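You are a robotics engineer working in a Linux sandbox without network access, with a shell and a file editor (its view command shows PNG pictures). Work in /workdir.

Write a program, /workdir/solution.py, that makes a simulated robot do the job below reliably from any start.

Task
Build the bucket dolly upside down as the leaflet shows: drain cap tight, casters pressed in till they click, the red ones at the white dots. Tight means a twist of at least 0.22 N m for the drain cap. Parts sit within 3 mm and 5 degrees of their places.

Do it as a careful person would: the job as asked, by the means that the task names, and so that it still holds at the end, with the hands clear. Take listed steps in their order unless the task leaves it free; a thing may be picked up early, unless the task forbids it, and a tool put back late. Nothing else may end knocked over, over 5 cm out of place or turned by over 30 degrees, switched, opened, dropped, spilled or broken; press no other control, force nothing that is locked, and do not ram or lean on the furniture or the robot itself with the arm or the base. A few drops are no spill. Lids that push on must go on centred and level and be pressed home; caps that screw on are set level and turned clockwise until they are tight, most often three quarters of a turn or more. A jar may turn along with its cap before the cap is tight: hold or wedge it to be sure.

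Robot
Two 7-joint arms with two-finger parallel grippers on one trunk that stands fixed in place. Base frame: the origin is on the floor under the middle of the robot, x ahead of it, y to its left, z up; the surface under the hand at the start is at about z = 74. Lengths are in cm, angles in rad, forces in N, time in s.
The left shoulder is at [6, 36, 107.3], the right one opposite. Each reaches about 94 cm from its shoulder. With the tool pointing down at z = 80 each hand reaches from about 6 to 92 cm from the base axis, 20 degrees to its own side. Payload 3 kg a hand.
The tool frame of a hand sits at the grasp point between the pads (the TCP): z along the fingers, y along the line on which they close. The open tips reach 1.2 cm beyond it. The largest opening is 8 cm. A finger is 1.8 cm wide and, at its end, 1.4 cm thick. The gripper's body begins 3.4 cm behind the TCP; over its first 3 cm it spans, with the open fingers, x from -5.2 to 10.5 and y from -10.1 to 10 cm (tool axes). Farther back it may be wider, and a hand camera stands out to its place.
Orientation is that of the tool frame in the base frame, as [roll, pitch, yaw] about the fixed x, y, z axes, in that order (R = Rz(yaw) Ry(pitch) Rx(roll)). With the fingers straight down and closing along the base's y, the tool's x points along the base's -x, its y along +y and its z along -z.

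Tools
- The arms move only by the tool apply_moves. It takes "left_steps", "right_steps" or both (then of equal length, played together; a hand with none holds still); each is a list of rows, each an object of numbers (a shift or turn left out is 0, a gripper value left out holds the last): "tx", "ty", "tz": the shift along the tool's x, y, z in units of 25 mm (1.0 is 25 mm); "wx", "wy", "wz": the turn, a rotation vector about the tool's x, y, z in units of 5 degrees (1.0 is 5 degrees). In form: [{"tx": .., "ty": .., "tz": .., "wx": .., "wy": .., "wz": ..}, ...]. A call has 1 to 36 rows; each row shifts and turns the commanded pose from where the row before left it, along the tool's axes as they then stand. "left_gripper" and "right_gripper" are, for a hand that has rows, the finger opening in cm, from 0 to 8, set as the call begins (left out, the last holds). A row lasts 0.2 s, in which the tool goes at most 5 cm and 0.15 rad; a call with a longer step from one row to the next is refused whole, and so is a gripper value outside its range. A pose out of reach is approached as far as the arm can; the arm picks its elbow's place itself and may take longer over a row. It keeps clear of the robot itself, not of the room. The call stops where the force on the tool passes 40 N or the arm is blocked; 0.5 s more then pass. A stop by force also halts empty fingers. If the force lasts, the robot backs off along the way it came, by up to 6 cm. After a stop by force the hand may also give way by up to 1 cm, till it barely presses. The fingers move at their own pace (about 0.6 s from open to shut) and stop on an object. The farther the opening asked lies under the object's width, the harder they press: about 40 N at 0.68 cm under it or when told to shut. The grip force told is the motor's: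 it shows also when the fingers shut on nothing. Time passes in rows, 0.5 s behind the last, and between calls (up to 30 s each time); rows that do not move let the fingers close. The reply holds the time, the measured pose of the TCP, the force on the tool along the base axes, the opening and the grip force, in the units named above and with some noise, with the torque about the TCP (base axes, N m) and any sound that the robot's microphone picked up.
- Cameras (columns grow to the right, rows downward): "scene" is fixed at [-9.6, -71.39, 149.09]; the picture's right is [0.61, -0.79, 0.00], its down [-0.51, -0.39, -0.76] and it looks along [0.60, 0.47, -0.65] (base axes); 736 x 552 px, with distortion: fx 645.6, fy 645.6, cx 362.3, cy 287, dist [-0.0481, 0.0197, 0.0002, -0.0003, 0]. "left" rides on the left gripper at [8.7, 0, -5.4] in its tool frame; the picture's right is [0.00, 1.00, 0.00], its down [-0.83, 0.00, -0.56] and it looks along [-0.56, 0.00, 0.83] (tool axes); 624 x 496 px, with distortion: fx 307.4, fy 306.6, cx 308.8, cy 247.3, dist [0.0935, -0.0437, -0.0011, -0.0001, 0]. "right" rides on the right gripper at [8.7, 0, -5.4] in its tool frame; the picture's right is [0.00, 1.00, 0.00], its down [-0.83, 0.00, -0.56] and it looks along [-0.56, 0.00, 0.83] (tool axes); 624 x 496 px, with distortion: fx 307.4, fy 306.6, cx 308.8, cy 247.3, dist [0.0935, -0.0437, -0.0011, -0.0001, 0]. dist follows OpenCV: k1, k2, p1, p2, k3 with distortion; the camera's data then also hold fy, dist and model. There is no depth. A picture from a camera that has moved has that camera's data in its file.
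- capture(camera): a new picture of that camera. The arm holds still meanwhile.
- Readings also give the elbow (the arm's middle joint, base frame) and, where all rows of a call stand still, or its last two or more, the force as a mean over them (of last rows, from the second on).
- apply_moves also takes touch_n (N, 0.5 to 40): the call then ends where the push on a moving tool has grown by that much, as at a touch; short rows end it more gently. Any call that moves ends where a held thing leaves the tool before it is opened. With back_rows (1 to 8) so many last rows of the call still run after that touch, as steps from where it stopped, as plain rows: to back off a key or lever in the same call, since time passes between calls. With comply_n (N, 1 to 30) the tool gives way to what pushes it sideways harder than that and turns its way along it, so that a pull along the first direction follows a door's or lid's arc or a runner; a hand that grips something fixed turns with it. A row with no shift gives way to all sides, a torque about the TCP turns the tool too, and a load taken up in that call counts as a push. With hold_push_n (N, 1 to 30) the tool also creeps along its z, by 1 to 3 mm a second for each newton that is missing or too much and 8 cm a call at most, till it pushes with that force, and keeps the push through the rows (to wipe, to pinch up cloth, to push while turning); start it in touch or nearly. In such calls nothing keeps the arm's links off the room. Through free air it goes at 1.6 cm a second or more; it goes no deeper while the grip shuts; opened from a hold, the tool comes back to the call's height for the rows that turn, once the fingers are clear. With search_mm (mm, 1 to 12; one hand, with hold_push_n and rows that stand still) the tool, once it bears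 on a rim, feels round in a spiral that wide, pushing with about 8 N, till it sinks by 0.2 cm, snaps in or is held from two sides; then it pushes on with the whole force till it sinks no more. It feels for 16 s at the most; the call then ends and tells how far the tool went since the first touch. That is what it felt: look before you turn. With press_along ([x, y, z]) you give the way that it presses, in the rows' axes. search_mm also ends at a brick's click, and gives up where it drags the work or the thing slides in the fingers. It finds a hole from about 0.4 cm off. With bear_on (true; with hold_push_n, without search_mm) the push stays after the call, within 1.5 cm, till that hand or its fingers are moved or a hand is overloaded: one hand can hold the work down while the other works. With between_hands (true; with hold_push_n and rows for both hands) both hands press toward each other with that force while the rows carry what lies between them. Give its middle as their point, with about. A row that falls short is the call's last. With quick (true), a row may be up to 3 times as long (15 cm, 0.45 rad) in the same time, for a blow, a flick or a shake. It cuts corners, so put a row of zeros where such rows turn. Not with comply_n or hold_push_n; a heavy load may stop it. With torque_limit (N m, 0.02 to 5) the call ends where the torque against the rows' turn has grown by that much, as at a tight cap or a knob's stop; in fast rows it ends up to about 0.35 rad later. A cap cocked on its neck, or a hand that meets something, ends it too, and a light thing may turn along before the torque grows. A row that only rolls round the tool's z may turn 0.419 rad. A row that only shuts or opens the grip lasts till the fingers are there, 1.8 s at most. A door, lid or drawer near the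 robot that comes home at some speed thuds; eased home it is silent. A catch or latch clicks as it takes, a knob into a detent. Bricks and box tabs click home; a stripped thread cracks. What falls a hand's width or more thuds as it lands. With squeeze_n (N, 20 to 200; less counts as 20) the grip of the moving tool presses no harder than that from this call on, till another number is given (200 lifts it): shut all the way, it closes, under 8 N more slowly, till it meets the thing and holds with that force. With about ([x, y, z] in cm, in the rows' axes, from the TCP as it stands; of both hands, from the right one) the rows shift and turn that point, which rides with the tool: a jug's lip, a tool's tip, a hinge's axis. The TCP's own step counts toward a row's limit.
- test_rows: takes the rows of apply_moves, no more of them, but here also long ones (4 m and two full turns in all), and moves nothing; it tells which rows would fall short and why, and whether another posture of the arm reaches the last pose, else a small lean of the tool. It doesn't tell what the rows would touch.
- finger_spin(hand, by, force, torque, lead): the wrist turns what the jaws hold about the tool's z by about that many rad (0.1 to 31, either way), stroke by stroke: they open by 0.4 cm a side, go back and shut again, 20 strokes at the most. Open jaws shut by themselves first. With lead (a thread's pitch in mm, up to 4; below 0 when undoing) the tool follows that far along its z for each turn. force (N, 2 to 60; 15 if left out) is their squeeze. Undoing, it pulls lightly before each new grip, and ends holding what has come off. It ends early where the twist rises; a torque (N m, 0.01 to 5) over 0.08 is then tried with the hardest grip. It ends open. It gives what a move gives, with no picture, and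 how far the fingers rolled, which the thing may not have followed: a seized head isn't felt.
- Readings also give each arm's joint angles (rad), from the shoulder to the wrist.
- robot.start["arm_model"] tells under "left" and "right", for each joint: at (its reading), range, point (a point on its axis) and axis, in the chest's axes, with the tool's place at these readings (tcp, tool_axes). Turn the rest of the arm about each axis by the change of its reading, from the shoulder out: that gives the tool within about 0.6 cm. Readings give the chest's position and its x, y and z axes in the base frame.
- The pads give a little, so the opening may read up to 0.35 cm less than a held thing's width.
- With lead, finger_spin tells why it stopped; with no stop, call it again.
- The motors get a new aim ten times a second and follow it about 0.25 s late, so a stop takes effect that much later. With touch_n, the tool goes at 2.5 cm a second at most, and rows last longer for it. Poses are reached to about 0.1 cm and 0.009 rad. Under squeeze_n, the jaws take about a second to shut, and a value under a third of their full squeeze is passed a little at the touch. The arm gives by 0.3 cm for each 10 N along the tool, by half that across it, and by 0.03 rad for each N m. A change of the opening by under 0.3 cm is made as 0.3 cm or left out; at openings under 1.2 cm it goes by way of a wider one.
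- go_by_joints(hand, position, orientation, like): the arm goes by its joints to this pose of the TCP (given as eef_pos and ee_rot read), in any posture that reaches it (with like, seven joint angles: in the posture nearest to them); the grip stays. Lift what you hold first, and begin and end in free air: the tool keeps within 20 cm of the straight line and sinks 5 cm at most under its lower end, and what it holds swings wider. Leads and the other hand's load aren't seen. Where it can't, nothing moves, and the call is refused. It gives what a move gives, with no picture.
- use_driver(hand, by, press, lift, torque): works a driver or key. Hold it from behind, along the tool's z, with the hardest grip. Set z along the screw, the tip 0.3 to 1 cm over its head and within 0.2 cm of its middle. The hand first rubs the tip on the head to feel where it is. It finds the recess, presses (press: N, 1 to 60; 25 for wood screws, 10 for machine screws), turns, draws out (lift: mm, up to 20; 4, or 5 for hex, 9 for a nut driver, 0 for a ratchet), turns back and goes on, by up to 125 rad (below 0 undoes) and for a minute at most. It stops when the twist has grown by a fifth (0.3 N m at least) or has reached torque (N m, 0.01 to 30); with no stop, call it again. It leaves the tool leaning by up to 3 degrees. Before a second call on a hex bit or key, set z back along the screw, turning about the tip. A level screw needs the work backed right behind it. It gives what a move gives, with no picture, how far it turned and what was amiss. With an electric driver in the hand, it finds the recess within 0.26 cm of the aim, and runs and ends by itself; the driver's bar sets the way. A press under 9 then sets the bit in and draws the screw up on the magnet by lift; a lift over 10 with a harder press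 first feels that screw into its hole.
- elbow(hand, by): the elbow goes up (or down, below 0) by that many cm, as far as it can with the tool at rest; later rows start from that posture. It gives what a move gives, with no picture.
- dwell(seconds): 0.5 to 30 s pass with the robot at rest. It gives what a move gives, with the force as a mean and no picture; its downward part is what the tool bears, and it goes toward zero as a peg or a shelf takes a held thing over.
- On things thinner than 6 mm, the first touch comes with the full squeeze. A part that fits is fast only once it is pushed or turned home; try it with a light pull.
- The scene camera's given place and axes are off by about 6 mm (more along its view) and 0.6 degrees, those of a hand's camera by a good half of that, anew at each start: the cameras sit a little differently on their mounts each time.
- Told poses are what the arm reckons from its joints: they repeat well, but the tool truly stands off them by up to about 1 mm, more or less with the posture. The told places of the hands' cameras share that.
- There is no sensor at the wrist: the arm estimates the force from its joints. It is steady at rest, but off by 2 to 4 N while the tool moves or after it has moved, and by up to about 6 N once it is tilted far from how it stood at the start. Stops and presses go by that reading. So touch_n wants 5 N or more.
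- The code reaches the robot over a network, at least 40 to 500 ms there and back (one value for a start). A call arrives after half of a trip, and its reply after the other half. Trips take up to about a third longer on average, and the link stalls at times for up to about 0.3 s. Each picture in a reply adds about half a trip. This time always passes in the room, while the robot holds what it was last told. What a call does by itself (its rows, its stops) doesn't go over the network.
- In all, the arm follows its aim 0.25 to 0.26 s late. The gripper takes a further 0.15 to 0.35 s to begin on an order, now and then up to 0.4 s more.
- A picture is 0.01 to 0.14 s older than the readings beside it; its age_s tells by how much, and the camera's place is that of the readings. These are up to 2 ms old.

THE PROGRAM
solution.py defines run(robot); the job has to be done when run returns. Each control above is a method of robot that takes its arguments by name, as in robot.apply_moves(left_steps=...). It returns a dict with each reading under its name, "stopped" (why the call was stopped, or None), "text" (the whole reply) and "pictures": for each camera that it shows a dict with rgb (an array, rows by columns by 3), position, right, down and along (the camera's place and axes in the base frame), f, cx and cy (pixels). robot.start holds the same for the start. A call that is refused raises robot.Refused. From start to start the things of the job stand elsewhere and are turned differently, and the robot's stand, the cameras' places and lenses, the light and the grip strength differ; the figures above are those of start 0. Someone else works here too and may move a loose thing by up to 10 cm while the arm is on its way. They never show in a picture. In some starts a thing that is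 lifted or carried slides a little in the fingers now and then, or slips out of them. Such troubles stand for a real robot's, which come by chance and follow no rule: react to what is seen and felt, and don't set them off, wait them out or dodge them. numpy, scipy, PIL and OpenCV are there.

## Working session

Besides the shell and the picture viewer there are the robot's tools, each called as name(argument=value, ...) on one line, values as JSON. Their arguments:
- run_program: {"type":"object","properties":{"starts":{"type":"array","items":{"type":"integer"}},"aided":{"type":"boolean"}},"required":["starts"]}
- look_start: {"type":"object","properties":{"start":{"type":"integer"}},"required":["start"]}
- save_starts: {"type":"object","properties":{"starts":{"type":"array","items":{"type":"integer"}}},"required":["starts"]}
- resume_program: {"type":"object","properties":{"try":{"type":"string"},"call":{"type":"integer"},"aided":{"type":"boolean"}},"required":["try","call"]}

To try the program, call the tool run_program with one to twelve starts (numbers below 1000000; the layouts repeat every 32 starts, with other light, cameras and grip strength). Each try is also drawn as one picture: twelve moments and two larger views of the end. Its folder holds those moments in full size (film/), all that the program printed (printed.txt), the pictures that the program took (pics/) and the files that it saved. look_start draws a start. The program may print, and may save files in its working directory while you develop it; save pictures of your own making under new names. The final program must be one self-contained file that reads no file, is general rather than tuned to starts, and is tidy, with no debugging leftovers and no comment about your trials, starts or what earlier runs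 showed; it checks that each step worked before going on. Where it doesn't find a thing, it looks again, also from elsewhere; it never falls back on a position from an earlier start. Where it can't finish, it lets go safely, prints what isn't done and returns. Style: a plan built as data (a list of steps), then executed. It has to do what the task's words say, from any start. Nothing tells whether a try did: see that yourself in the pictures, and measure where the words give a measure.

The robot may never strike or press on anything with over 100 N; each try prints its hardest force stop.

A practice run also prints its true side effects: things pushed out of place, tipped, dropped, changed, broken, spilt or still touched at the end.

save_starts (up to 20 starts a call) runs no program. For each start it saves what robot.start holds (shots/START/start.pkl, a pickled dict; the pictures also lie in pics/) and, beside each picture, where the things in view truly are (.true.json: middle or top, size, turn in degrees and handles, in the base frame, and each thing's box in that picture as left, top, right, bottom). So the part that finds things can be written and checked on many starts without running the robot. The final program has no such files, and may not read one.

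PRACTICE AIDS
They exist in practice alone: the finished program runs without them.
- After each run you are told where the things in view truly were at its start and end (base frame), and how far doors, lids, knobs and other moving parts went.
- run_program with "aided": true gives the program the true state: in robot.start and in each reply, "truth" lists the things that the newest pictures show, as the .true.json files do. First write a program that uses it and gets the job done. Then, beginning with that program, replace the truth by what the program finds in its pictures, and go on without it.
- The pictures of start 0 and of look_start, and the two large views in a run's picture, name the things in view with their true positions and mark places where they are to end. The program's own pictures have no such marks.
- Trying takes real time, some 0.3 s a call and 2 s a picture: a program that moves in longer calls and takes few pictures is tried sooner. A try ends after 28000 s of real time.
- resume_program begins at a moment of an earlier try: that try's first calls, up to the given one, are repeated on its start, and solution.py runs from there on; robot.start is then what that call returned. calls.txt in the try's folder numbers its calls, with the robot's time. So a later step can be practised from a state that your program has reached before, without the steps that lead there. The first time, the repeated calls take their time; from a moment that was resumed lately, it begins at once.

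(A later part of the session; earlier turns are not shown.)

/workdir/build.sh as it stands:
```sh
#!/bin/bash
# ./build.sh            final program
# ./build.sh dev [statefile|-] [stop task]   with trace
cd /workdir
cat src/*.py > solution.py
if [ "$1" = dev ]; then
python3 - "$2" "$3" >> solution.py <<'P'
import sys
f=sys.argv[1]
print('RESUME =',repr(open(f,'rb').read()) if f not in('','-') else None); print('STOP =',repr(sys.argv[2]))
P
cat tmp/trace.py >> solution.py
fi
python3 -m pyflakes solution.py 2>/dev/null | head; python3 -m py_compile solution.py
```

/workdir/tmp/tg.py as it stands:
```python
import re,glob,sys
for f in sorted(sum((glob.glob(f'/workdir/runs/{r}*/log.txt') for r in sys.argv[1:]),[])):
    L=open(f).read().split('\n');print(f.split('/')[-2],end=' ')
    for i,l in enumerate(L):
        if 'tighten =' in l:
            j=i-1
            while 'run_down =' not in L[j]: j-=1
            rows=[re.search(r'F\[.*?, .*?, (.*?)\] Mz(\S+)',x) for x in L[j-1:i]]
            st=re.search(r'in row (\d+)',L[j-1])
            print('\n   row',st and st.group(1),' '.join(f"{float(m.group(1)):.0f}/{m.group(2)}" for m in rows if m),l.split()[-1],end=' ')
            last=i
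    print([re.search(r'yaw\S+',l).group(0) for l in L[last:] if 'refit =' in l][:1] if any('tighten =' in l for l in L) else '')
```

```bash
cd /workdir && cat src/a_geometry.py src/c_vision.py
```

```text
import itertools
from dataclasses import dataclass
from functools import cache, cached_property, partial

import cv2
import numpy as np
from scipy import ndimage
from scipy.spatial.transform import Rotation

# ------------------------------------------------------------------ poses (4 x 4, lengths in cm)

X, Y, Z = np.eye(3)


def unit(v):
    v = np.asarray(v, float)
    return v / np.maximum(np.linalg.norm(v, axis=-1, keepdims=True), 1e-12)


def turn(vector):
    return Rotation.from_rotvec(vector).as_matrix()


def turn_vector(R):
    return Rotation.from_matrix(R).as_rotvec()


def pose(p=(0, 0, 0), R=None):
    T = np.eye(4)
    T[:3, 3] = p
    if R is not None:
        T[:3, :3] = R
    return T


def inverse(T):
    return pose(-T[:3, :3].T @ T[:3, 3], T[:3, :3].T)


def apply(T, points):
    return np.asarray(points, float) @ T[:3, :3].T + T[:3, 3]


def shifted(T, by):
    return pose(T[:3, 3] + by, T[:3, :3])


def angle_between(a, b):
    return float(np.arccos(np.clip(unit(a) @ unit(b), -1, 1)))


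def aligning(a, b):
    """The smallest rotation that takes direction a to direction b."""
    axis = np.cross(a, b)
    if np.linalg.norm(axis) < 1e-6:
        axis = np.cross(a, X if abs(a[0]) < 0.9 else Y)
    return turn(unit(axis) * angle_between(a, b))


def around(count):
    a = np.arange(count) * 2 * np.pi / count
    return np.stack([np.cos(a), np.sin(a), 0 * a], 1)


# ------------------------------------------------------------------ solids and models

SKIN = 0.015  # solids are taken this much smaller when they hide things, so none hides its own rim


def slab(start, way, low, high):
    """The stretch of t over which start + t * way lies between low and high."""
    way = np.where(np.abs(way) < 1e-9, 1e-9, way)
    a, b = (low - start) / way, (high - start) / way
    return np.minimum(a, b), np.maximum(a, b)


class Tube:
    """A cylinder about the z of its frame, bored if inner is over 0."""

    def __init__(self, outer, low, high, inner=0.0, frame=None, stuff=None, rims=(1, 1, 1)):
        self.outer, self.low, self.high, self.inner = outer, low, high, inner
        self.frame = pose() if frame is None else frame
        self.back = inverse(self.frame)
        self.stuff, self.rims = stuff, rims  # rims: weights of the low rim, the high rim, the sides

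    def edges(self, eye, spacing):
        found = []
        for radius in filter(None, (self.outer, self.inner)):
            ring = around(max(10, int(2 * np.pi * radius / spacing)))
            for height, weight in zip((self.low, self.high), self.rims):
                if weight:
                    found.append((ring * radius + height * Z, np.cross(Z, ring), weight))
        far = np.hypot(eye[0], eye[1])
        if far > self.outer and self.rims[2]:
            count = max(1, int((self.high - self.low) / spacing))
            heights = self.low + (np.arange(count) + 0.5) / count * (self.high - self.low)
            for side in (-1, 1):
                a = np.arctan2(eye[1], eye[0]) + side * np.arccos(self.outer / far)
                foot = self.outer * np.array([np.cos(a), np.sin(a), 0])
                found.append((foot + heights[:, None] * Z, np.tile(Z, (count, 1)), self.rims[2]))
        return found

    def crossed(self, start, way):
        """How long the rays run inside the solid."""
        a = np.maximum(way[:, 0] ** 2 + way[:, 1] ** 2, 1e-12)
        middle = -(start[:, 0] * way[:, 0] + start[:, 1] * way[:, 1]) / a
        closest = start[:, 0] ** 2 + start[:, 1] ** 2 - a * middle ** 2
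        first, last = slab(start[:, 2], way[:, 2], self.low + SKIN, self.high - SKIN)
        first = np.maximum(first, 0)

        def within(radius):
            half = np.sqrt(np.maximum(radius ** 2 - closest, 0) / a)
            return np.maximum(np.minimum(last, middle + half) - np.maximum(first, middle - half), 0)

        return within(self.outer - SKIN) - (within(self.inner + SKIN) if self.inner else 0)

    def distance(self, p):
        r = np.hypot(p[..., 0], p[..., 1])
        side = np.maximum(r - self.outer, self.inner - r) if self.inner else r - self.outer
        return box_distance(side, np.maximum(self.low - p[..., 2], p[..., 2] - self.high))

    def hull(self):
        return np.vstack([around(20) * self.outer + h * Z for h in (self.low, self.high)])

    def surface(self, spacing):
        found = []
        for radius in np.linspace(self.outer, self.inner, 2 + int((self.outer - self.inner) / spacing)):
            ring = around(max(1, int(np.ceil(2 * np.pi * radius / spacing)))) * radius
            steps = int((self.high - self.low) / spacing) if radius == self.outer else 0
            found += [ring + h * Z for h in np.linspace(self.low, self.high, 2 + steps)]
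        return np.vstack(found)


class Prism:
    """A convex polygon (anticlockwise) drawn out along the z of its frame."""

    def __init__(self, corners, low, high, frame=None, stuff=None, rims=(1, 1, 1)):
        self.corners = np.c_[np.array(corners, float), np.zeros(len(corners))]
        self.low, self.high = low, high
        self.frame = pose() if frame is None else frame
        self.back = inverse(self.frame)
        self.stuff, self.rims = stuff, rims
        self.sides = np.roll(self.corners, -1, 0) - self.corners
        self.normals = unit(np.cross(self.sides, Z))
        self.offsets = np.sum(self.normals * self.corners, 1)

    def edges(self, eye, spacing):
        found = []
        for corner, side in zip(self.corners, self.sides):
            lines = ((corner + self.low * Z, side), (corner + self.high * Z, side),
                     (corner + self.low * Z, (self.high - self.low) * Z))
            for (start, way), weight in zip(lines, self.rims):
                count = int(np.linalg.norm(way) / spacing)
                if weight and count:
                    steps = (np.arange(count)[:, None] + 0.5) / count
                    found.append((start + steps * way, np.tile(unit(way), (count, 1)), weight))
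        return found

    def crossed(self, start, way):
        first, last = slab(start[:, 2], way[:, 2], self.low + SKIN, self.high - SKIN)
        enter, leave = slab(start @ self.normals.T, way @ self.normals.T, -1e4, self.offsets - SKIN)
        first = np.maximum(np.maximum(first, 0), enter.max(1))
        return np.maximum(np.minimum(last, leave.min(1)) - first, 0)

    def distance(self, p):
        side = (p @ self.normals.T - self.offsets).max(-1)
        return box_distance(side, np.maximum(self.low - p[..., 2], p[..., 2] - self.high))

    def hull(self):
        return np.vstack([self.corners + h * Z for h in (self.low, self.high)])

    def surface(self, spacing):
        rim = np.vstack([c + s * np.linspace(0, 1, 1 + int(np.linalg.norm(s) / spacing), False)[:, None]
                         for c, s in zip(self.corners, self.sides)])
        low, high = self.corners.min(0), self.corners.max(0)
        face = np.stack(np.meshgrid(*(np.arange(low[i] + spacing / 2, high[i], spacing) for i in (0, 1)), [0]), -1)
        face = face.reshape(-1, 3)
        face = face[(face @ self.normals.T < self.offsets).all(1)]
        heights = np.linspace(self.low, self.high, 2 + int((self.high - self.low) / spacing))
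        return np.vstack([rim + h * Z for h in heights] + [face + self.low * Z, face + self.high * Z])


def box_distance(a, b):
    return np.where((a > 0) & (b > 0), np.hypot(a, b), np.maximum(a, b))


def block(x, y, z, **more):
    return Prism([(x[0], y[0]), (x[1], y[0]), (x[1], y[1]), (x[0], y[1])], *z, **more)


class Model:
    """A rigid thing as a union of solids."""

    def __init__(self, solids, spacing=0.3):
        self.solids, self.spacing = solids, spacing
        self.points = self.surface(2 * spacing)
        self.middle = (self.points.min(0) + self.points.max(0)) / 2
        self.radius = np.linalg.norm(self.points - self.middle, axis=1).max()

    def surface(self, spacing):
        return np.vstack([apply(s.frame, s.surface(spacing)) for s in self.solids])

    def hides(self, points, eye):
        way = unit(eye - points)
        hidden = np.zeros(len(points), bool)
        for s in self.solids:
            hidden |= s.crossed(apply(s.back, points), way @ s.frame[:3, :3]) > SKIN
        return hidden

    def distance(self, points):
        return np.min([s.distance(apply(s.back, points)) for s in self.solids], 0)

    def outline(self, eye, coarse=1.0):
        """Points, tangents and weights of the edges that show from the eye (in the model's frame)."""
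        found = [(apply(s.frame, p), t @ s.frame[:3, :3].T, np.full(len(p), w, float))
                 for s in self.solids for p, t, w in s.edges(apply(s.back, eye), self.spacing * coarse)]
        points, tangents, weights = (np.concatenate(column) for column in zip(*found))
        shown = ~self.hides(points, eye) & (np.abs(np.sum(unit(eye - points) * tangents, 1)) < 0.95)
        return points[shown], tangents[shown], weights[shown]


# ------------------------------------------------------------------ pictures

# For each material the ramps (0, 1, 1, 0) of its log brightness, red over green and green over blue,
# all against the table's.
ANY, GREY = (-9, -8, 8, 9), (-0.14, -0.07, 0.07, 0.14)
STUFFS = {
    "green": (ANY, (-9, -8, -0.4, -0.2), ANY),
    "wood": (ANY, (0.1, 0.18, 0.36, 0.46), (0.12, 0.24, 0.6, 0.8)),
    "red": (ANY, (0.4, 0.7, 8, 9), (-0.6, -0.4, 0.15, 0.3)),
    "orange": (ANY, (0.33, 0.48, 8, 9), (0.12, 0.3, 8, 9)),
    "yellow": (ANY, (-0.05, 0.05, 0.35, 0.5), (0.6, 0.85, 8, 9)),
    "black": ((-9, -8, -0.95, -0.5), (-0.3, -0.1, 0.15, 0.5), (-0.3, -0.15, 0.1, 0.25)),
    "white": ((-0.25, 0.2, 8, 9), GREY, GREY),
    "steel": ((-2, -1.2, -0.3, 0.1), GREY, GREY),
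    "tyre": ((-1.2, -0.8, -0.1, 0.15), (-0.14, -0.07, 0.04, 0.12), (-0.2, -0.12, -0.04, -0.005)),
    "paper": ((-0.4, -0.1, 8, 9), (-0.01, 0.015, 0.07, 0.12), (-0.01, 0.02, 0.1, 0.16)),
}


class View:
    """A hand camera's picture, undistorted, with its edge maps and the fingers masked."""

    def __init__(self, picture, hand, tool, opening, correction, table, neutral=None):
        self.hand, self.tool = hand, tool
        self.told = pose(picture["position"], Rotation.from_matrix(
            np.stack([picture["right"], picture["down"], picture["along"]], 1)).as_matrix())
        self.focal = np.array([picture["f"], picture.get("fy", picture["f"])], float)
        self.centre = np.array([picture["cx"], picture["cy"]], float)
        self.correct(correction)
        K = np.array([[self.focal[0], 0, self.centre[0]], [0, self.focal[1], self.centre[1]], [0, 0, 1]])
        height, width = picture["rgb"].shape[:2]
        maps = cv2.initUndistortRectifyMap(K, np.array(picture.get("dist", np.zeros(5)), float), None, K,
                                           (width, height), cv2.CV_32FC1)
        rgb = cv2.remap(np.asarray(picture["rgb"], np.float32), *maps, cv2.INTER_CUBIC, borderMode=cv2.BORDER_REPLICATE)
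        self.clear = ((maps[0] > 3) & (maps[0] < width - 4) & (maps[1] > 3) & (maps[1] < height - 4)).astype(np.uint8)
        self.clear[:3] = self.clear[-3:] = self.clear[:, :3] = self.clear[:, -3:] = 0
        self.clear &= 1 - self.cover(finger_model(opening), tool, 5)
        smooth = cv2.GaussianBlur(rgb.clip(0, 255), (0, 0), 0.7)
        self.du, self.dv = (packed(cv2.Scharr(smooth, -1, *d, scale=1 / 32)) for d in ((1, 0), (0, 1)))
        self.noise = max(0.7, float(np.median(np.linalg.norm(unpacked(self.du[::3, ::3]), axis=2))))
        r, g, b = np.moveaxis(np.log(smooth + 4), 2, 0)
        tones = np.stack([(r + g + b) / 3, r - g, g - b], -1)
        self.neutral = self.table_tone(tones, table, neutral)
        self.tones = (tones - self.neutral).astype(np.float16)
        self.grains, self.stuffs = {}, {}

    def table_tone(self, image, table, otherwise):
        """The bare table's tone, against which colours are told."""
        spots = np.stack(np.meshgrid(np.arange(42, 84.0), np.arange(-55, 45.0), [table]), -1).reshape(-1, 3)
        tones = sample(image, self.pixels(spots[self.shows(spots)]))
        tones = tones[(tones[:, 0] > 4.2) & (np.abs(tones[:, 1:]).max(1) < 0.16)]
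        if otherwise is not None and len(tones) < 500:
            return otherwise
        return np.median(tones if len(tones) else image.reshape(-1, 3), 0)

    def stuff(self, name):
        """How much each pixel looks like a material, from 0 to 1."""
        if name not in self.stuffs:
            tones = self.tones.astype(np.float32)
            tones = cv2.GaussianBlur(tones, (0, 0), 1.2) if name in ("tyre", "paper") else tones
            self.stuffs[name] = packed(self.clear * np.prod(
                [np.interp(tones[..., i], ramp, (0, 1, 1, 0)) for i, ramp in enumerate(STUFFS[name])], 0))
        return self.stuffs[name]

    def correct(self, correction):
        self.camera = self.told @ correction
        self.eye = self.camera[:3, 3]

    def local(self, points):
        return (np.asarray(points, float) - self.eye) @ self.camera[:3, :3]

    def pixels(self, points):
        p = self.local(points)
        return p[..., :2] / np.maximum(p[..., 2:], 0.5) * self.focal + self.centre

    def scale(self, point):
        """Pixels per cm at a point."""
        return self.focal[0] / max(self.local(point)[2], 0.5)

    def rays(self, pixels):
        flat = (np.asarray(pixels, float) - self.centre) / self.focal
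        return unit(np.concatenate([flat, np.ones(flat.shape[:-1] + (1,))], -1) @ self.camera[:3, :3].T)

    def at_height(self, pixels, height):
        way = self.rays(pixels)
        return self.eye + way * (height - self.eye[2]) / np.minimum(way[..., 2:], -0.05)

    def cover(self, model, T, grow=0):
        """A mask of the pixels that the hulls of a model's solids take."""
        mask = np.zeros_like(self.clear)
        for solid in model.solids:
            corners = self.pixels(apply(T @ solid.frame, solid.hull())).clip(-5000, 5000)
            cv2.fillConvexPoly(mask, cv2.convexHull(np.round(corners).astype(np.int32)), 1)
        return cv2.dilate(mask, np.ones((2 * grow + 1,) * 2, np.uint8))

    def shows(self, points, mask=None):
        return sample(self.clear if mask is None else mask, self.pixels(points), cv2.INTER_NEAREST) > 0

    def grain(self, blur):
        """The edges' directions as doubled angles, about 1 long on a sharp edge and 0 where there is none."""
        if blur not in self.grains:
            if blur:
                self.grains[blur] = packed(cv2.GaussianBlur(unpacked(self.grain(0)), (0, 0), blur) * np.hypot(1, blur / 1.2))
            else:
                du, dv = (d - 0.8 * cv2.GaussianBlur(d, (0, 0), 3) for d in map(unpacked, (self.du, self.dv)))
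                uu, vv, uv = (np.einsum("ijk,ijk->ij", a, b) for a, b in ((du, du), (dv, dv), (du, dv)))
                level = uu + vv + 0.5 * cv2.GaussianBlur(uu + vv, (0, 0), 2.5) + (2.5 * self.noise) ** 2
                self.grains[0] = packed(np.stack([uu - vv, 2 * uv], -1) * (1.3 * self.clear / level)[..., None])
        return self.grains[blur]


def packed(image):
    """An image in fixed point numbers, which take half the memory."""
    return np.round(image * 200).astype(np.int16)


def unpacked(values):
    return values * np.float32(1 / 200) if values.dtype == np.int16 else values


def sample(image, pixels, how=cv2.INTER_LINEAR):
    """An image's values at pixels of any shape, 0 outside it."""
    flat = np.asarray(pixels, np.float32).reshape(-1, 2)
    padded = np.zeros((-(-(len(flat) + 1) // 256) * 256, 2), np.float32)
    padded[:len(flat)] = flat.clip(-9999, 9999)
    values = cv2.remap(image, padded.reshape(-1, 256, 2), None, how).reshape((len(padded),) + image.shape[2:])
    return unpacked(values[:len(flat)]).reshape(np.shape(pixels)[:-1] + image.shape[2:])


# ------------------------------------------------------------------ fitting models to edges

def seen_edges(model, T, view, others=()):
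    """The model's edge points that the view can show: places, pixels, normals in the picture, weights."""
    points, tangents, weights = model.outline(apply(inverse(T), view.eye))
    points, tangents = apply(T, points), tangents @ T[:3, :3].T
    keep = view.shows(points) | (model is PADS)
    for other, where in others:
        back = inverse(where)
        keep[keep] = ~other.hides(apply(back, points[keep]), apply(back, view.eye))
    points, tangents = points[keep], tangents[keep]
    pixels = view.pixels(points)
    along = view.pixels(points + 0.01 * tangents) - pixels
    stretch = np.linalg.norm(along, axis=1) / 0.01 / view.focal[0] * view.local(points)[:, 2]
    along = unit(along)
    return points, pixels, np.stack([-along[:, 1], along[:, 0]], 1), weights[keep] * np.minimum(stretch, 1)


def edge_offsets(model, T, view, reach, others=()):
    """For each edge point: its place, the pixels to the nearest strong edge, their change per cm, a weight."""
    points, pixels, normals, weights = seen_edges(model, T, view, others)
    steps = np.arange(-reach - 1, reach + 1.01, 0.5)
    line = pixels[:, None] + steps[None, :, None] * normals[:, None]
    du, dv = sample(view.du, line), sample(view.dv, line)
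    nu, nv = normals[:, 0, None, None], normals[:, 1, None, None]
    across, lengthwise = np.linalg.norm(du * nu + dv * nv, axis=2), np.linalg.norm(dv * nu - du * nv, axis=2)
    before, here, after = across[:, :-2], across[:, 1:-1], across[:, 2:]
    peaks = (here >= before) & (here > after) & (lengthwise[:, 1:-1] < 0.6 * here) & (here > 1.5 * view.noise)
    merit = peaks * np.sqrt(here) * np.exp(-0.5 * (steps[1:-1] / (0.6 * reach)) ** 2)
    pick = np.arange(len(points)), merit.argmax(1)
    offsets = steps[1:-1][pick[1]] + 0.25 * (after - before)[pick] / np.maximum((2 * here - before - after)[pick], 1e-6)
    weights = weights * peaks[pick] * here[pick] / (here[pick] + 5 * view.noise)
    p = view.local(points)
    slope = normals * view.focal / p[:, 2:]
    slope = np.c_[slope, -np.sum(slope * p[:, :2], 1) / p[:, 2]] @ view.camera[:3, :3].T
    return points, np.where(weights > 0, offsets, 0), slope, weights


def robust(offsets, reach):
    return 1 / (1 + (offsets / max(0.6, 0.35 * reach)) ** 2) ** 2


def solve_edges(rows, offsets, weights, reach, stiffness, drift):
    """Robust least squares for a step; stiffness pulls the total (drift + step) back to zero."""
    step = np.zeros(rows.shape[1])
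    for _ in range(4):
        w = 0.25 * weights * robust(offsets - rows @ step, reach)
        step = np.linalg.solve((rows.T * w) @ rows + np.diag(stiffness + 1e-3), (rows.T * w) @ offsets - stiffness * drift)
    return step


def stepped(T, step, pivot):
    R = turn(step[3:])
    return pose(pivot + R @ (T[:3, 3] - pivot) + step[:3], R @ T[:3, :3])


FREE = (3, 3, 3, 0.5, 0.5, 0.5)
LEVEL = (3, 3, 0.5, 1e-4, 1e-4, 0.5)
SEATED = (3, 3, 0.01, 1e-4, 1e-4, 0.5)


def fit(model, T, views, spread=FREE, reaches=(5, 3, 2, 1.5), others=(), axes=np.eye(3)):
    """Moves a pose till the model's edges lie on the pictures' edges.

    The spread is how far it may be off: three shifts along the axes and three turns about them.
    """
    stiffness, drift = 1 / np.array(spread, float) ** 2, np.zeros(6)
    for reach in reaches:
        points, offsets, slopes, weights = (np.concatenate(column) for column in zip(
            *(edge_offsets(model, T, view, reach, others) for view in views)))
        pivot = apply(T, model.middle)
        rows = np.c_[slopes @ axes, np.cross(points - pivot, slopes) @ axes]
        step = solve_edges(rows, offsets, weights, reach, stiffness, drift)
        T, drift = stepped(T, np.r_[axes @ step[:3], axes @ step[3:]], pivot), drift + step
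    return T


def support(model, T, views, others=(), blur=0):
    """How well the pictures' edges bear out a pose, from 0 to about 1; edges of one direction alone count little."""
    hit, whole = np.zeros((2, 2, 2))
    for view in views:
        _, pixels, normals, weights = seen_edges(model, T, view, others)
        merits = np.sum(sample(view.grain(blur), pixels) * doubled(normals), 1)
        normals = unit(np.c_[normals, np.zeros(len(normals))] @ view.camera[:2, :3].T)
        hit += (normals.T * weights * merits) @ normals
        whole += (normals.T * weights) @ normals
    weak, strong = np.sort(np.linalg.eigvals(np.linalg.solve(whole + 5 * np.eye(2), hit)).real)
    return 0.7 * weak + 0.3 * strong


def doubled(normals):
    return np.stack([normals[..., 0] ** 2 - normals[..., 1] ** 2, 2 * normals[..., 0] * normals[..., 1]], -1)


def calibrate(model, poses, views, correction):
    """Fits a level thing's pose together with the error of the camera's mount; gives both.

    It begins from the poses at which each view by itself shows the thing.
    """
    stiffness = 1 / np.array(SEATED + (0.3, 0.3, 0.3, 0.006, 0.006, 0.006)) ** 2
    T, drift = poses[0], np.r_[np.zeros(6), correction[:3, 3], turn_vector(correction[:3, :3])]
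    for reach in (20, 5, 4, 3, 2, 1.5, 1.5):
        pivot, found = apply(T, model.middle), []
        for view, own_pose in zip(views, poses):
            view.correct(correction)
            seen, offsets, slopes, weights = edge_offsets(model, own_pose, view, min(reach, 5))
            points = apply(T @ inverse(own_pose), seen)
            own = -slopes @ view.camera[:3, :3]
            found.append((np.c_[slopes, np.cross(points - pivot, slopes), own, np.cross(view.local(points), own)],
                          offsets + np.sum(slopes * (seen - points), 1), weights))
        step = solve_edges(*(np.concatenate(column) for column in zip(*found)), reach, stiffness, drift)
        T, drift = stepped(T, step[:6], pivot), drift + step
        poses, correction = [T] * len(views), correction @ pose(step[6:9], turn(step[9:]))
    for view in views:
        view.correct(correction)
    return T, correction


def finger_offset(views):
    """Where the calibrated views, taken with open fingers, show these to be in the tool's frame."""
    shift = np.zeros(3)
    for reach in (8, 8, 5, 3, 2, 1.5):
        found = [edge_offsets(PADS, view.tool @ pose(shift), view, reach) for view in views]
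        slopes = np.concatenate([edges[2] @ view.tool[:3, :3] for edges, view in zip(found, views)])
        offsets, weights = (np.concatenate([edges[i] for edges in found]) for i in (1, 3))
        shift = shift + solve_edges(slopes, offsets, weights, reach, np.full(3, 25.0), shift)
    return pose(shift)
```

```bash
cd /workdir && cat tmp/trace.py && cat tmp/v.sh tmp/xp.sh && cat tmp/lk.py && cat tmp/t1.py
```

```text
# ---- development trace
import pickle, time, traceback, json
np.set_printoptions(precision=2, suppress=True, linewidth=220)
_log = open('log.txt', 'w'); _S = dict(n=0, cell=None, depth=0, looks=[], truth=[], t0=time.time())
def L(*a): print(f"{_S['n']:4d}", ' ' * _S['depth'], *a, file=_log, flush=True)
def fmt(T): return f"{T[:3,3].round(2).tolist()} up{T[:3,2].round(2).tolist()} yaw{np.degrees(np.arctan2(T[1,0],T[0,0])):.1f}"
NAMES={'bumper':'rubber bumper','sleeve':'caster sleeve','strainer':'drain strainer','gasket':'drain gasket','drain cap':'drain cap','grey caster':'plain caster','red caster':'braked caster','base':'base'}
def terr(kind, T):
    c = apply(T, kind.model.middle)
    tr = [t for t in _S['truth'] if NAMES.get(kind.name, '?') in t['name']]
    if not tr: return ''
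    t = min(tr, key=lambda t: np.linalg.norm(c - t['centre']))
    if kind in CASTERS: P = apply(T, kind.model.points); c = (P.min(0) + P.max(0)) / 2; c = apply(T, kind.model.middle)
    return f"TRUTH d{(c - t['centre']).round(2).tolist()} tilt{t['tilt']} yaw{t['yaw']}" if np.linalg.norm(c - t['centre']) < 12 else ''
_call = Cell.call
def call(self, name, **k):
    _S['cell'] = self; _S['n'] += 1
    if _S['n'] > _S.get('n0', 0) + 1000: raise SystemError('too many calls')
    r = _call(self, name, **k)
    if name == 'capture':
        _S['truth'] = r.get('truth') or []
        return r
    h = 'left' if 'left_steps' in k or k.get('hand') == 'left' else 'right'
    txt = ';'.join(l for l in r['text'].split('\n') if not l.startswith(('left_', 'right_', 'chest', 'time', 'stops so', 'left joints', 'right joints')))
    opts = {a: (round(b, 2) if isinstance(b, float) else b) for a, b in k.items() if not a.endswith('steps') and a != 'press_along'}
    L(f". {h[0]}{len(k.get(h+'_steps', []))}", opts or '', f"p{r[h+'_eef_pos']} F{r[h+'_ft_force']} Mz{r[h+'_moment'][2]} w{r[h+'_gripper_width']} t{r['time']}", f"q{np.round(r[h+'_joint angles'],1).tolist()}".replace(' ','') if len(k.get(h+'_steps', [])) > 2 and 'touch_n' not in k else '', txt.replace('the force on the tool changed by as much as was asked','TOUCH').split('; the commanded')[0][:200], ' '.join(l for l in r['text'].split('\n') if 'heard' in l))
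    return r
Cell.call = call
_look = Arm.look
def look(self):
    v = _look(self)
    _S['looks'].append(dict(n=_S['n'], hand=self.side, tool=self.tool, opening=self.opening, correction=self.correction, neutral=self.neutral, truth=_S['truth'],
        load=(self.load.kind.name, self.inside) if self.load else None, things=[(t.kind.name, t.T, t.home) for t in self.cell.things]))
    pickle.dump(_S['looks'], open('looks.pkl', 'wb'))
    v.n = _S['n']; L('look', self.side, self.tool[:3, 3].round(1))
    return v
Arm.look = look
def wrap(owner, name, before=None, after=None):
    f = getattr(owner, name) if owner else globals()[name]
    def g(*a, **k):
        if before: L(f"{name}:", before(*a, **k))
        _S['depth'] += 1
        try: r = f(*a, **k)
        except Mishap as m:
            if not getattr(m, 'told', 0): L('MISHAP', m); m.told = 1
            raise
        finally: _S['depth'] -= 1
        if after: L(f"{name} =", after(r, *a, **k))
        return r
    setattr(owner, name, g) if owner else globals().__setitem__(name, g)
    return f, g
th = lambda t: f"{t.kind.name} r{t.rating:.2f} {fmt(t.T)} {terr(t.kind, t.T)}" if t else None
lean = lambda T: int(np.degrees(np.arccos(-T[2, 2].clip(-1, 1))))
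mv = lambda m: f"{m.thing.kind.name} at {m.thing.middle.round(1)} {m.arm.side} cost {m.cost:.1f} w{m.width:.2f}/{m.wide:.2f} lean {lean(m.thing.T @ m.grasp)},{lean(m.berth.T @ m.goal)} -> {m.berth.host.kind.name if m.berth.host else 'table'} {m.berth.T[:3,3].round(1)}"
wrap(None, 'refine', after=lambda r, kind, T, *a, **k: f'base {r.rating:.2f} {r.T[:2,3]}' if kind is K_BASE else th(r) + f" moved {(r.T - T)[:3,3].round(2)} {np.degrees(turn_vector(r.T[:3,:3] @ T[:3,:3].T)).round(1)}")
wrap(None, 'find_all', after=lambda r, kind, *a, **k: f"{kind.name} " + ' '.join(f"{t.middle.round(0)}r{t.rating:.2f}" for t in r))
wrap(None, 'calibrate', after=lambda r, m, T, views, *a: f"{fmt(r[0])} C{r[1][:3,3].round(2)} {np.degrees(turn_vector(r[1][:3,:3])).round(2)} {np.array([support(m, r[0], [v]) for v in views])}")
wrap(Cell, 'find_floor', after=lambda r, *a: th(r)); wrap(Cell, 'find_leaflet', after=lambda r, *a: th(r))
def _b(c, floor, views): _S['T'] = floor.T; return floor.kind.name
wrap(Cell, 'refit', after=lambda r, c, floor, views: f"{fmt(floor.T)} s{support(floor.kind.model, floor.T, views, [t.solid for t in c.things if t.berth] + [(a.load.kind.model, a.held) for a in c.arms if a.load]):.2f}")
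wrap(Cell, 'locate', after=lambda r, c, t, v: f"{r} {th(t)}")
wrap(Cell, 'examine', before=lambda c, t: th(t), after=lambda r, *a: th(r))
wrap(Cell, 'seek', before=lambda c: [(k.name, c.missing(k)) for k in STOCK if c.missing(k)])
wrap(None, 'sighted', before=lambda c, m: mv(m), after=lambda r, *a: r)
for _n in ('take', 'enter', 'set_down'): wrap(None, _n, before=lambda *a: '')
wrap(None, 'tamp', before=lambda *a: '', after=lambda r, *a: r); wrap(None, 'put_away', before=lambda *a: '')
def _b(arm, views): _S['in'] = arm.inside; return 'PRIOR ' + terr(arm.load.kind, arm.held)[6:]
wrap(None, 'regard_load', before=_b, after=lambda r, arm, v: f"in tool: d{(apply(arm.inside, arm.load.kind.model.middle) - apply(_S['in'], arm.load.kind.model.middle)).round(2)} {np.degrees(turn_vector(arm.inside[:3,:3] @ _S['in'][:3,:3].T)).round(1)}")
wrap(None, 'finger_offset', after=lambda r, *a: r[:3, 3].round(3)); wrap(Cell, 'unwind', before=lambda c, a: a.side)
wrap(None, 'aim', after=lambda r, c, m, *a: fmt(r) + ' HELD ' + terr(m.arm.load.kind, m.arm.held)[6:] * bool(m.berth.host))
wrap(None, 'seated', after=lambda r, *a: r)
_fit = fit
def fit(model, T, views, *a, **k):
    import sys
    r = _fit(model, T, views, *a, **k); who = sys._getframe(1).f_code.co_name
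    if who in ('seated', 'regard_load'):
        kind = [q for q in STOCK if q.model is model][0]; o = a[2] if len(a) > 2 else ()
        L('snug', f"r{rated(kind, r, views, o).rating:.2f} moved {(r - T)[:3,3].round(2)} yaw {np.degrees(turn_vector(r[:3,:3] @ T[:3,:3].T))[2]:.1f}", terr(kind, r), 'PRIOR', terr(kind, T)[6:28])
    return r
wrap(None, 'run_down', after=lambda r, *a: r); wrap(None, 'tighten', after=lambda r, *a: r)
def _step(c, s):
    pickle.dump(dict(n=_S['n'], task=s.task, things=[(t.kind.name, t.T, t.rating, t.berth.local if t.berth else None, t.home) for t in c.things], arms=[(a.correction, a.neutral, a.offset) for a in c.arms], span=c.span), open(f"state{_S['n']:04d}.pkl", 'wb'))
    return f"===== {s.task}  real {time.time() - _S['t0']:.0f}s cpu {time.process_time():.0f}s"
wrap(None, 'carry_out', before=_step)
wrap(None, 'lay_out', before=lambda c: '=====')
_run = run
def run(robot):
    try:
        if RESUME:
            st = pickle.loads(RESUME); _S['n'] = _S['n0'] = st['n']
            kinds = {k.name: k for k in FLOORS + (K_LEAFLET,) + tuple(STOCK)}
            def bearings(cell):
                cell.things = [Thing(kinds[n], T, r, b, home) for n, T, r, b, home in st['things']]
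                cell.base = cell.things[0]
                for t in cell.things: t.berth = None if t.berth is None else Berth(t.berth, cell.base)
                for a, s in zip(cell.arms, st['arms']): a.correction, a.neutral, a.offset = (*s, pose())[:3]
                cell.note_span(); cell.span = st.get('span', cell.span)
            globals()['get_bearings'] = lambda c: bearings(c) or True; globals()['lay_out'] = lambda c: True
            _persist = persist; skip = [s.task for s in PLAN[:[s.task for s in PLAN].index(st['task'])]]
            globals()['persist'] = lambda c, n, f, *a: True if a and a[0].task in skip else _persist(c, n, f, *a)
        if STOP:
            _co = carry_out
            def co(c, s):
                if s.task.startswith(STOP): raise SystemError('stop')
                return _co(c, s)
            globals()['carry_out'] = co
        _run(robot)
    except Exception:
        L(traceback.format_exc()); print(traceback.format_exc()[-200:])
    L(f"end real {time.time() - _S['t0']:.0f}s cpu {time.process_time():.0f}s rss {__import__('resource').getrusage(0).ru_maxrss // 1000}")
#!/bin/bash
# v.sh RUN from to [grep-v pattern] : compact log
awk -v a=$2 -v b=$3 '$1>=a && $1<=b' /workdir/runs/$1/log.txt | grep -v " look \| refine = base${4:+\|$4}" | sed -e "s/'[a-z]*_gripper'/g/; s/'//g; s/np.float64//g; s/, /,/g; s/  */ /g; s/squeeze_n: 200,//; s/ hand)/)/; s/out of reach,approached as far as the arm can/OOR/" | cut -c1-${W:-200}
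#!/bin/bash
# tmp/xp.sh statefile expfile : dev build whose run restores the state and calls exp(cell)
cd /workdir; ./build.sh dev $1
cat >> solution.py <<'P'

def run(robot):
    st = pickle.loads(RESUME); _S['n'] = _S['n0'] = st['n']
    kinds = {k.name: k for k in FLOORS + (K_LEAFLET,) + tuple(STOCK)}
    cell = Cell(robot)
    cell.things = [Thing(kinds[n], T, r, b, home) for n, T, r, b, home in st['things']]
    cell.base = cell.things[0]
    for t in cell.things: t.berth = None if t.berth is None else Berth(t.berth, cell.base)
    for a, s in zip(cell.arms, st['arms']): a.correction, a.neutral, a.offset = s
    cell.span = st['span']
    try: exp(cell)
    except Exception: L(traceback.format_exc()); print(traceback.format_exc()[-200:])
def tr(arm, name):
    arm.look()
    for t in _S['truth']:
        if name in t['name']: L('TRUTH', t['name'], t['centre'], 'tilt', t['tilt'], 'yaw', t['yaw'])
P
cat $2 >> solution.py; python3 -m py_compile solution.py
import sys; sys.path.insert(0,'/workdir')
from dev import *
KINDS={k.name:k for k in FLOORS+(K_LEAFLET,)+tuple(STOCK)}
def rundir(r): return sorted(glob.glob(f'/workdir/runs/{r}*' if '_' not in str(r) else f'/workdir/runs/{r}'))[-1]
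_c={}
def looks(r):
    if r not in _c: _c[r]={l['n']:l for l in pickle.load(open(rundir(r)+'/looks.pkl','rb'))}
    return _c[r]
def LV(r,n,corr=None):
    l=looks(r)[n];F=sorted(glob.glob(rundir(r)+'/pics/*.json'),key=lambda f:int(f.split('/')[-1].split('_')[0]));F=[f for f in F if 'true' not in f];f=F[len(F)-len(looks(r))+list(looks(r)).index(n)][:-5]
    p=json.load(open(f+'.json'));p['rgb']=cv2.imread(f+'.png')[:,:,::-1]
    v=View(p,l['hand'],l['tool'],l['opening'],l['correction'] if corr is None else corr,74.,l['neutral']);v.n=n
    v.things=[Thing(KINDS[k],T,home=h) for k,T,h in l['things']];v.truth=l['truth']
    v.load=Thing(KINDS[l['load'][0]],l['tool']@l['load'][1]) if l['load'] else None
    return v
def lab(im,t): cv2.putText(im,str(t),(4,16),0,.55,(0,255,255),2); return im
if __name__=='__main__':
    # lk.py RUN n[:kind|load|x,y,z][:halfcm] ...
    r=sys.argv[1];ims=[]
    for a in sys.argv[2:]:
        a=a.split(':');v=LV(r,int(a[0]));what=a[1] if len(a)>1 else ''
        items=[t.solid for t in v.things+([v.load] if v.load else []) if t.kind is not K_LEAFLET]
        if a[-1]=='n': items=[];a=a[:-1]
        if not what: im=cv2.resize(draw(v,items,s=1),(400,400*496//624));im=np.vstack([im,np.zeros((400-im.shape[0],400,3),np.uint8)])
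        else:
            c=v.load.middle if what=='load' else np.array(eval(what),float) if ',' in what else min([t for t in v.things if t.kind.name.startswith(what)],key=lambda t:np.linalg.norm(t.middle-v.tool[:3,3])).middle
            h=v.scale(c)*(float(a[2]) if len(a)>2 else 4);im=cv2.resize(draw(v,items,c,h,200/h),(400,400))
        ims.append(lab(im,a[0]))
    cv2.imwrite('/workdir/tmp/a.png',grid(ims,min(4,len(ims))))
import sys; sys.path.insert(0,'/workdir/tmp')
from lk import *
r='020_start1'
for ns in ((53,55,57),(413,415)):
    vs=[LV(r,n) for n in ns]
    things=vs[-1].things
    th=min([t for t in things if t.kind is K_GREY],key=lambda t:np.linalg.norm(t.middle-[49,39,79]))
    known=[t for t in things if t is not th]
    others=screens(known,th.middle)
    print('wrong',refine(K_GREY,th.T,vs,(0.35,0.35,0.25,0.08,0.08,0.12),others).rating)
    T=pose([48.9,40.45,74.4],turn(-np.pi/2*Z))
    f=refine(K_GREY,T,vs,(0.35,0.35,0.25,0.08,0.08,0.12),others);print('true',f.rating,f.T[:3,3],f.T[:3,2], support(GREY_CASTER,f.T,vs,others), K_GREY.colour(f.T,vs))
    print([h[:3,3].round(1) for h in holes(K_GREY,known)])
```

```bash
cd /workdir && W=220 tmp/v.sh 022_start6 248 282
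```

```text
 248 . r3 p[49.47,-1.78,88.22] F[-0.8,-0.9,-0.8] Mz0.0 w2.44 t542.9 q[0.4,0.4,0.3,2.0,-0.1,0.9,0.1] 
 249 refit = [62.94,-0.6,74.0] up[0.0,0.0,1.0] yaw-6.5 s0.76
 249 snug r0.40 moved [0.01 0. 0.01] yaw 0.0 TRUTH d[-0.1,0.0,0.02] tilt0 yaw-176.0 PRIOR d[-0.11,0.0,0.01] ti
 249 seated = True
 249 carry_out: ===== bumper over socket 5 real 688s cpu 98s
 249 sighted: bumper at [ 87.7 -39.1 74.8] right cost 2.4 w1.19/2.49 lean 11,11 -> base [ 65.8 -14.5 77.4]
 250 . r15 {g: 2.49} p[86.61,-37.33,82.04] F[1.2,-1.0,-0.5] Mz0.15 w2.44 t547.2 q[-0.1,1.1,0.2,1.1,-0.0,0.8,-0.5] 
 251 refine = bumper r0.68 [87.72,-39.07,74.0] up[-0.0,-0.0,1.0] yaw-3.4 TRUTH d[0.02,0.03,-0.04] tilt0 yaw25.0 moved [0.04 0.04 0. ] [ 0. -0. -0.]
 251 locate = True bumper r0.68 [87.72,-39.07,74.0] up[-0.0,-0.0,1.0] yaw-3.4 TRUTH d[0.02,0.03,-0.04] tilt0 yaw25.0
 251 sighted = True
 251 take: 
 252 . r4 {g: 2.49} p[86.7,-37.16,77.59] F[-0.1,-0.3,0.2] Mz-0.06 w2.44 t549.1 q[-0.1,1.2,0.1,1.0,-0.0,0.8,-0.5] 
 253 . r6 {touch_n: 8} p[86.74,-37.21,76.09] F[-1.8,0.0,0.1] Mz0.11 w2.44 t550.9 
 254 . r1 {g: 0.0} p[86.73,-37.22,76.05] F[-1.9,0.3,0.1] Mz0.1 w1.02 t552.1 
 254 enter: 
 255 . r8 {touch_n: 20} p[86.68,-37.23,79.11] F[-0.7,-0.1,-1.2] Mz-0.08 w1.02 t554.4 
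 256 . r15 p[63.66,-14.95,89.49] F[0.3,0.1,0.3] Mz0.01 w1.0 t558.2 q[-0.2,0.5,0.6,2.0,-0.1,0.7,-1.4] 
 257 refit = [63.0,-0.6,74.0] up[0.0,0.0,1.0] yaw-6.4 s0.71
 257 aim = [63.79,-14.98,79.51] up[-0.03,0.2,-0.98] yaw-81.4 HELD d[0.06,-0.07,-0.13] tilt0 yaw99.0
 258 . r5 p[63.74,-14.9,82.96] F[0.2,1.2,0.3] Mz0.06 w1.0 t560.5 q[-0.2,0.6,0.5,2.0,-0.2,0.6,-1.3] 
 259 . r24 {touch_n: 7} p[63.77,-14.88,81.61] F[-0.9,-0.7,1.3] Mz0.11 w1.02 t563.4 stopped in row 11 (right): TOUCH 
 260 . r1 p[63.76,-14.88,81.72] F[-0.9,-0.7,0.1] Mz0.13 w1.02 t564.2 
 261 . r1 {g: 2.49} p[63.74,-14.89,81.7] F[-1.7,-0.4,-0.5] Mz0.1 w2.52 t565.4 
 262 . r5 p[63.74,-14.87,85.2] F[-0.8,0.6,0.4] Mz-0.12 w2.52 t567.0 q[-0.2,0.6,0.5,2.0,-0.2,0.6,-1.3] 
 263 . r3 p[67.75,-14.88,88.25] F[-1.3,0.1,-0.2] Mz-0.02 w2.52 t568.5 q[-0.2,0.6,0.5,1.8,-0.1,0.7,-1.4] 
 264 refit = [63.27,-0.56,74.0] up[0.0,0.0,1.0] yaw-5.4 s0.74
 264 snug r0.05 moved [ 0. -0. -0.] yaw 0.0 TRUTH d[-4.92,4.68,1.51] tilt90 yaw-88.0 PRIOR d[-4.92,4.68,1.51] t
 264 seated = False
 264 tamp: 
 265 . r4 {g: 3.8} p[66.34,-14.31,84.05] F[-0.2,0.7,-0.3] Mz-0.08 w3.82 t570.4 q[-0.0,0.6,0.4,1.8,-0.4,0.7,-1.3] 
 266 . r30 {touch_n: 22} p[66.31,-14.26,79.48] F[-1.0,0.4,0.7] Mz0.07 w3.82 t577.1 
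 267 . r5 p[66.32,-14.33,82.83] F[-1.0,0.0,-2.0] Mz-0.02 w3.82 t578.7 q[-0.0,0.7,0.4,1.8,-0.4,0.7,-1.2] 
 267 tamp = False
 268 . r3 p[69.16,-11.44,89.94] F[-0.3,-1.0,-0.4] Mz0.05 w3.82 t580.1 q[0.0,0.6,0.4,1.7,-0.3,0.9,-1.3] 
 269 refit = [63.25,-0.52,74.0] up[0.0,0.0,1.0] yaw-5.3 s0.80
 269 snug r0.04 moved [ 0. -0. -0.] yaw 0.0 TRUTH d[-4.94,4.73,1.51] tilt90 yaw-88.0 PRIOR d[-4.94,4.73,1.51] t
 269 seated = False
 269 carry_out: ===== bumper over socket 5 real 722s cpu 100s
 269 seek: [(bumper,1)]
 270 . r13 {g: 8.0} p[70.0,-14.41,96.68] F[-0.5,0.2,-1.1] Mz0.04 w8.0 t584.2 q[-0.3,0.5,0.7,1.9,-0.6,0.7,-2.4] 
 272 . r16 {g: 8.0} p[66.29,-29.39,91.48] F[0.1,0.7,0.2] Mz-0.04 w8.0 t588.3 q[-0.5,0.4,0.6,2.0,0.1,0.7,-1.6] 
 274 . r19 {g: 8.0} p[63.21,-12.47,96.72] F[-0.3,0.9,0.4] Mz0.05 w8.0 t593.0 q[0.1,0.4,0.3,1.8,0.1,1.1,0.8] 
 275 find_all = bumper [ 71. -19. 77.]r0.68
 275 MISHAP there is no way to take a bumper
 275 carry_out: ===== bumper over socket 5 real 733s cpu 104s
 275 MISHAP there is no way to take a bumper
 275 carry_out: ===== bumper over socket 5 real 733s cpu 104s
 275 MISHAP there is no way to take a bumper
 275 carry_out: ===== bumper over socket 5 real 733s cpu 105s
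 275 MISHAP there is no way to take a bumper
 275 carry_out: ===== bumper over socket 5 real 734s cpu 105s
 275 MISHAP there is no way to take a bumper
 275 carry_out: ===== bumper over socket 5 real 734s cpu 105s
 275 MISHAP there is no way to take a bumper
 275 carry_out: ===== bumper over socket 5 real 734s cpu 105s
 275 MISHAP there is no way to take a bumper
 275 carry_out: ===== bumper over socket 5 real 734s cpu 106s
 275 MISHAP there is no way to take a bumper
 275 carry_out: ===== bumper over socket 5 real 735s cpu 106s
 275 MISHAP there is no way to take a bumper
 275 carry_out: ===== bumper over socket 5 real 735s cpu 106s
 275 MISHAP there is no way to take a bumper
 275 carry_out: ===== bumper over socket 5 real 735s cpu 106s
 275 MISHAP there is no way to take a bumper
 275 carry_out: ===== bumper over socket 5 real 735s cpu 107s
 275 MISHAP there is no way to take a bumper
 275 carry_out: ===== bumper over socket 5 real 736s cpu 107s
 275 MISHAP there is no way to take a bumper
 275 carry_out: ===== bumper over socket 5 real 736s cpu 107s
 275 MISHAP there is no way to take a bumper
 275 carry_out: ===== bumper over socket 5 real 736s cpu 107s
 275 MISHAP there is no way to take a bumper
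 275 carry_out: ===== bumper over socket 5 real 736s cpu 108s
 275 MISHAP there is no way to take a bumper
 275 carry_out: ===== bumper over socket 5 real 737s cpu 108s
 275 MISHAP there is no way to take a bumper
 276 . r13 p[56.17,-59.97,110.02] F[-1.5,0.5,-1.1] Mz-0.05 w8.0 t604.0 q[-0.3,0.0,-0.1,2.0,-0.0,1.2,-0.4] 
 276 end real 741s cpu 108s rss 491
```

```bash
cd /workdir && python3 tmp/tg.py 022 | cut -c1-420; python3 tmp/tg.py 020 | cut -c1-420; grep -n "run_down" runs/022_start8/log.txt | head -20
```

```text
022_start4 
   row 22 -2/-0.02 12/0.0 10/0.72 9/-0.06 True ['yaw2.3']
022_start5 
   row 6 0/0.11 17/0.14 14/0.35 15/0.53 15/-0.05 True ['yaw-1.6']
022_start6 
   row 5 2/-0.1 15/0.18 13/0.22 11/0.52 12/0.01 True 
   row 3 -0/-0.09 12/0.24 10/0.35 11/0.51 10/0.5 9/0.53 8/0.02 True ['yaw-6.5']
022_start7 
   row 21 3/0.17 13/0.27 11/0.65 11/-0.03 True ['yaw1.4']
022_start8 
   row 24 1/0.07 12/0.1 13/0.12 13/0.09 12/0.11 12/0.01 12/-0.02 12/0.03 13/-0.08 False 
   row 9 1/-0.3 11/-0.14 12/0.21 10/0.21 9/0.33 10/0.37 11/0.21 11/0.15 10/0.23 8/0.02 10/0.26 9/0.45 10/0.01 True ['yaw-20.1']
022_start9 
   row 21 1/-0.16 12/-0.22 12/0.36 11/0.3 14/0.32 11/0.55 11/0.05 True ['yaw0.4']
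020_start0 
   row 22 2/-0.2 13/-0.25 14/0.42 13/0.44 13/0.39 10/0.18 13/0.6 12/-0.02 True ['yaw0.3']
020_start1 
   row 22 0/-0.02 8/-0.11 10/0.49 10/0.6 10/0.07 True ['yaw-3.1']
020_start2 
020_start3 
   row 4 -0/0.33 14/0.46 14/0.89 12/0.43 True ['yaw1.3']
224: 128   run_down = False
232: 135   run_down = False
234: 136   run_down = False
242: 143   run_down = False
251: 151   run_down = True
262: 160   run_down = False
270: 167   run_down = True
```

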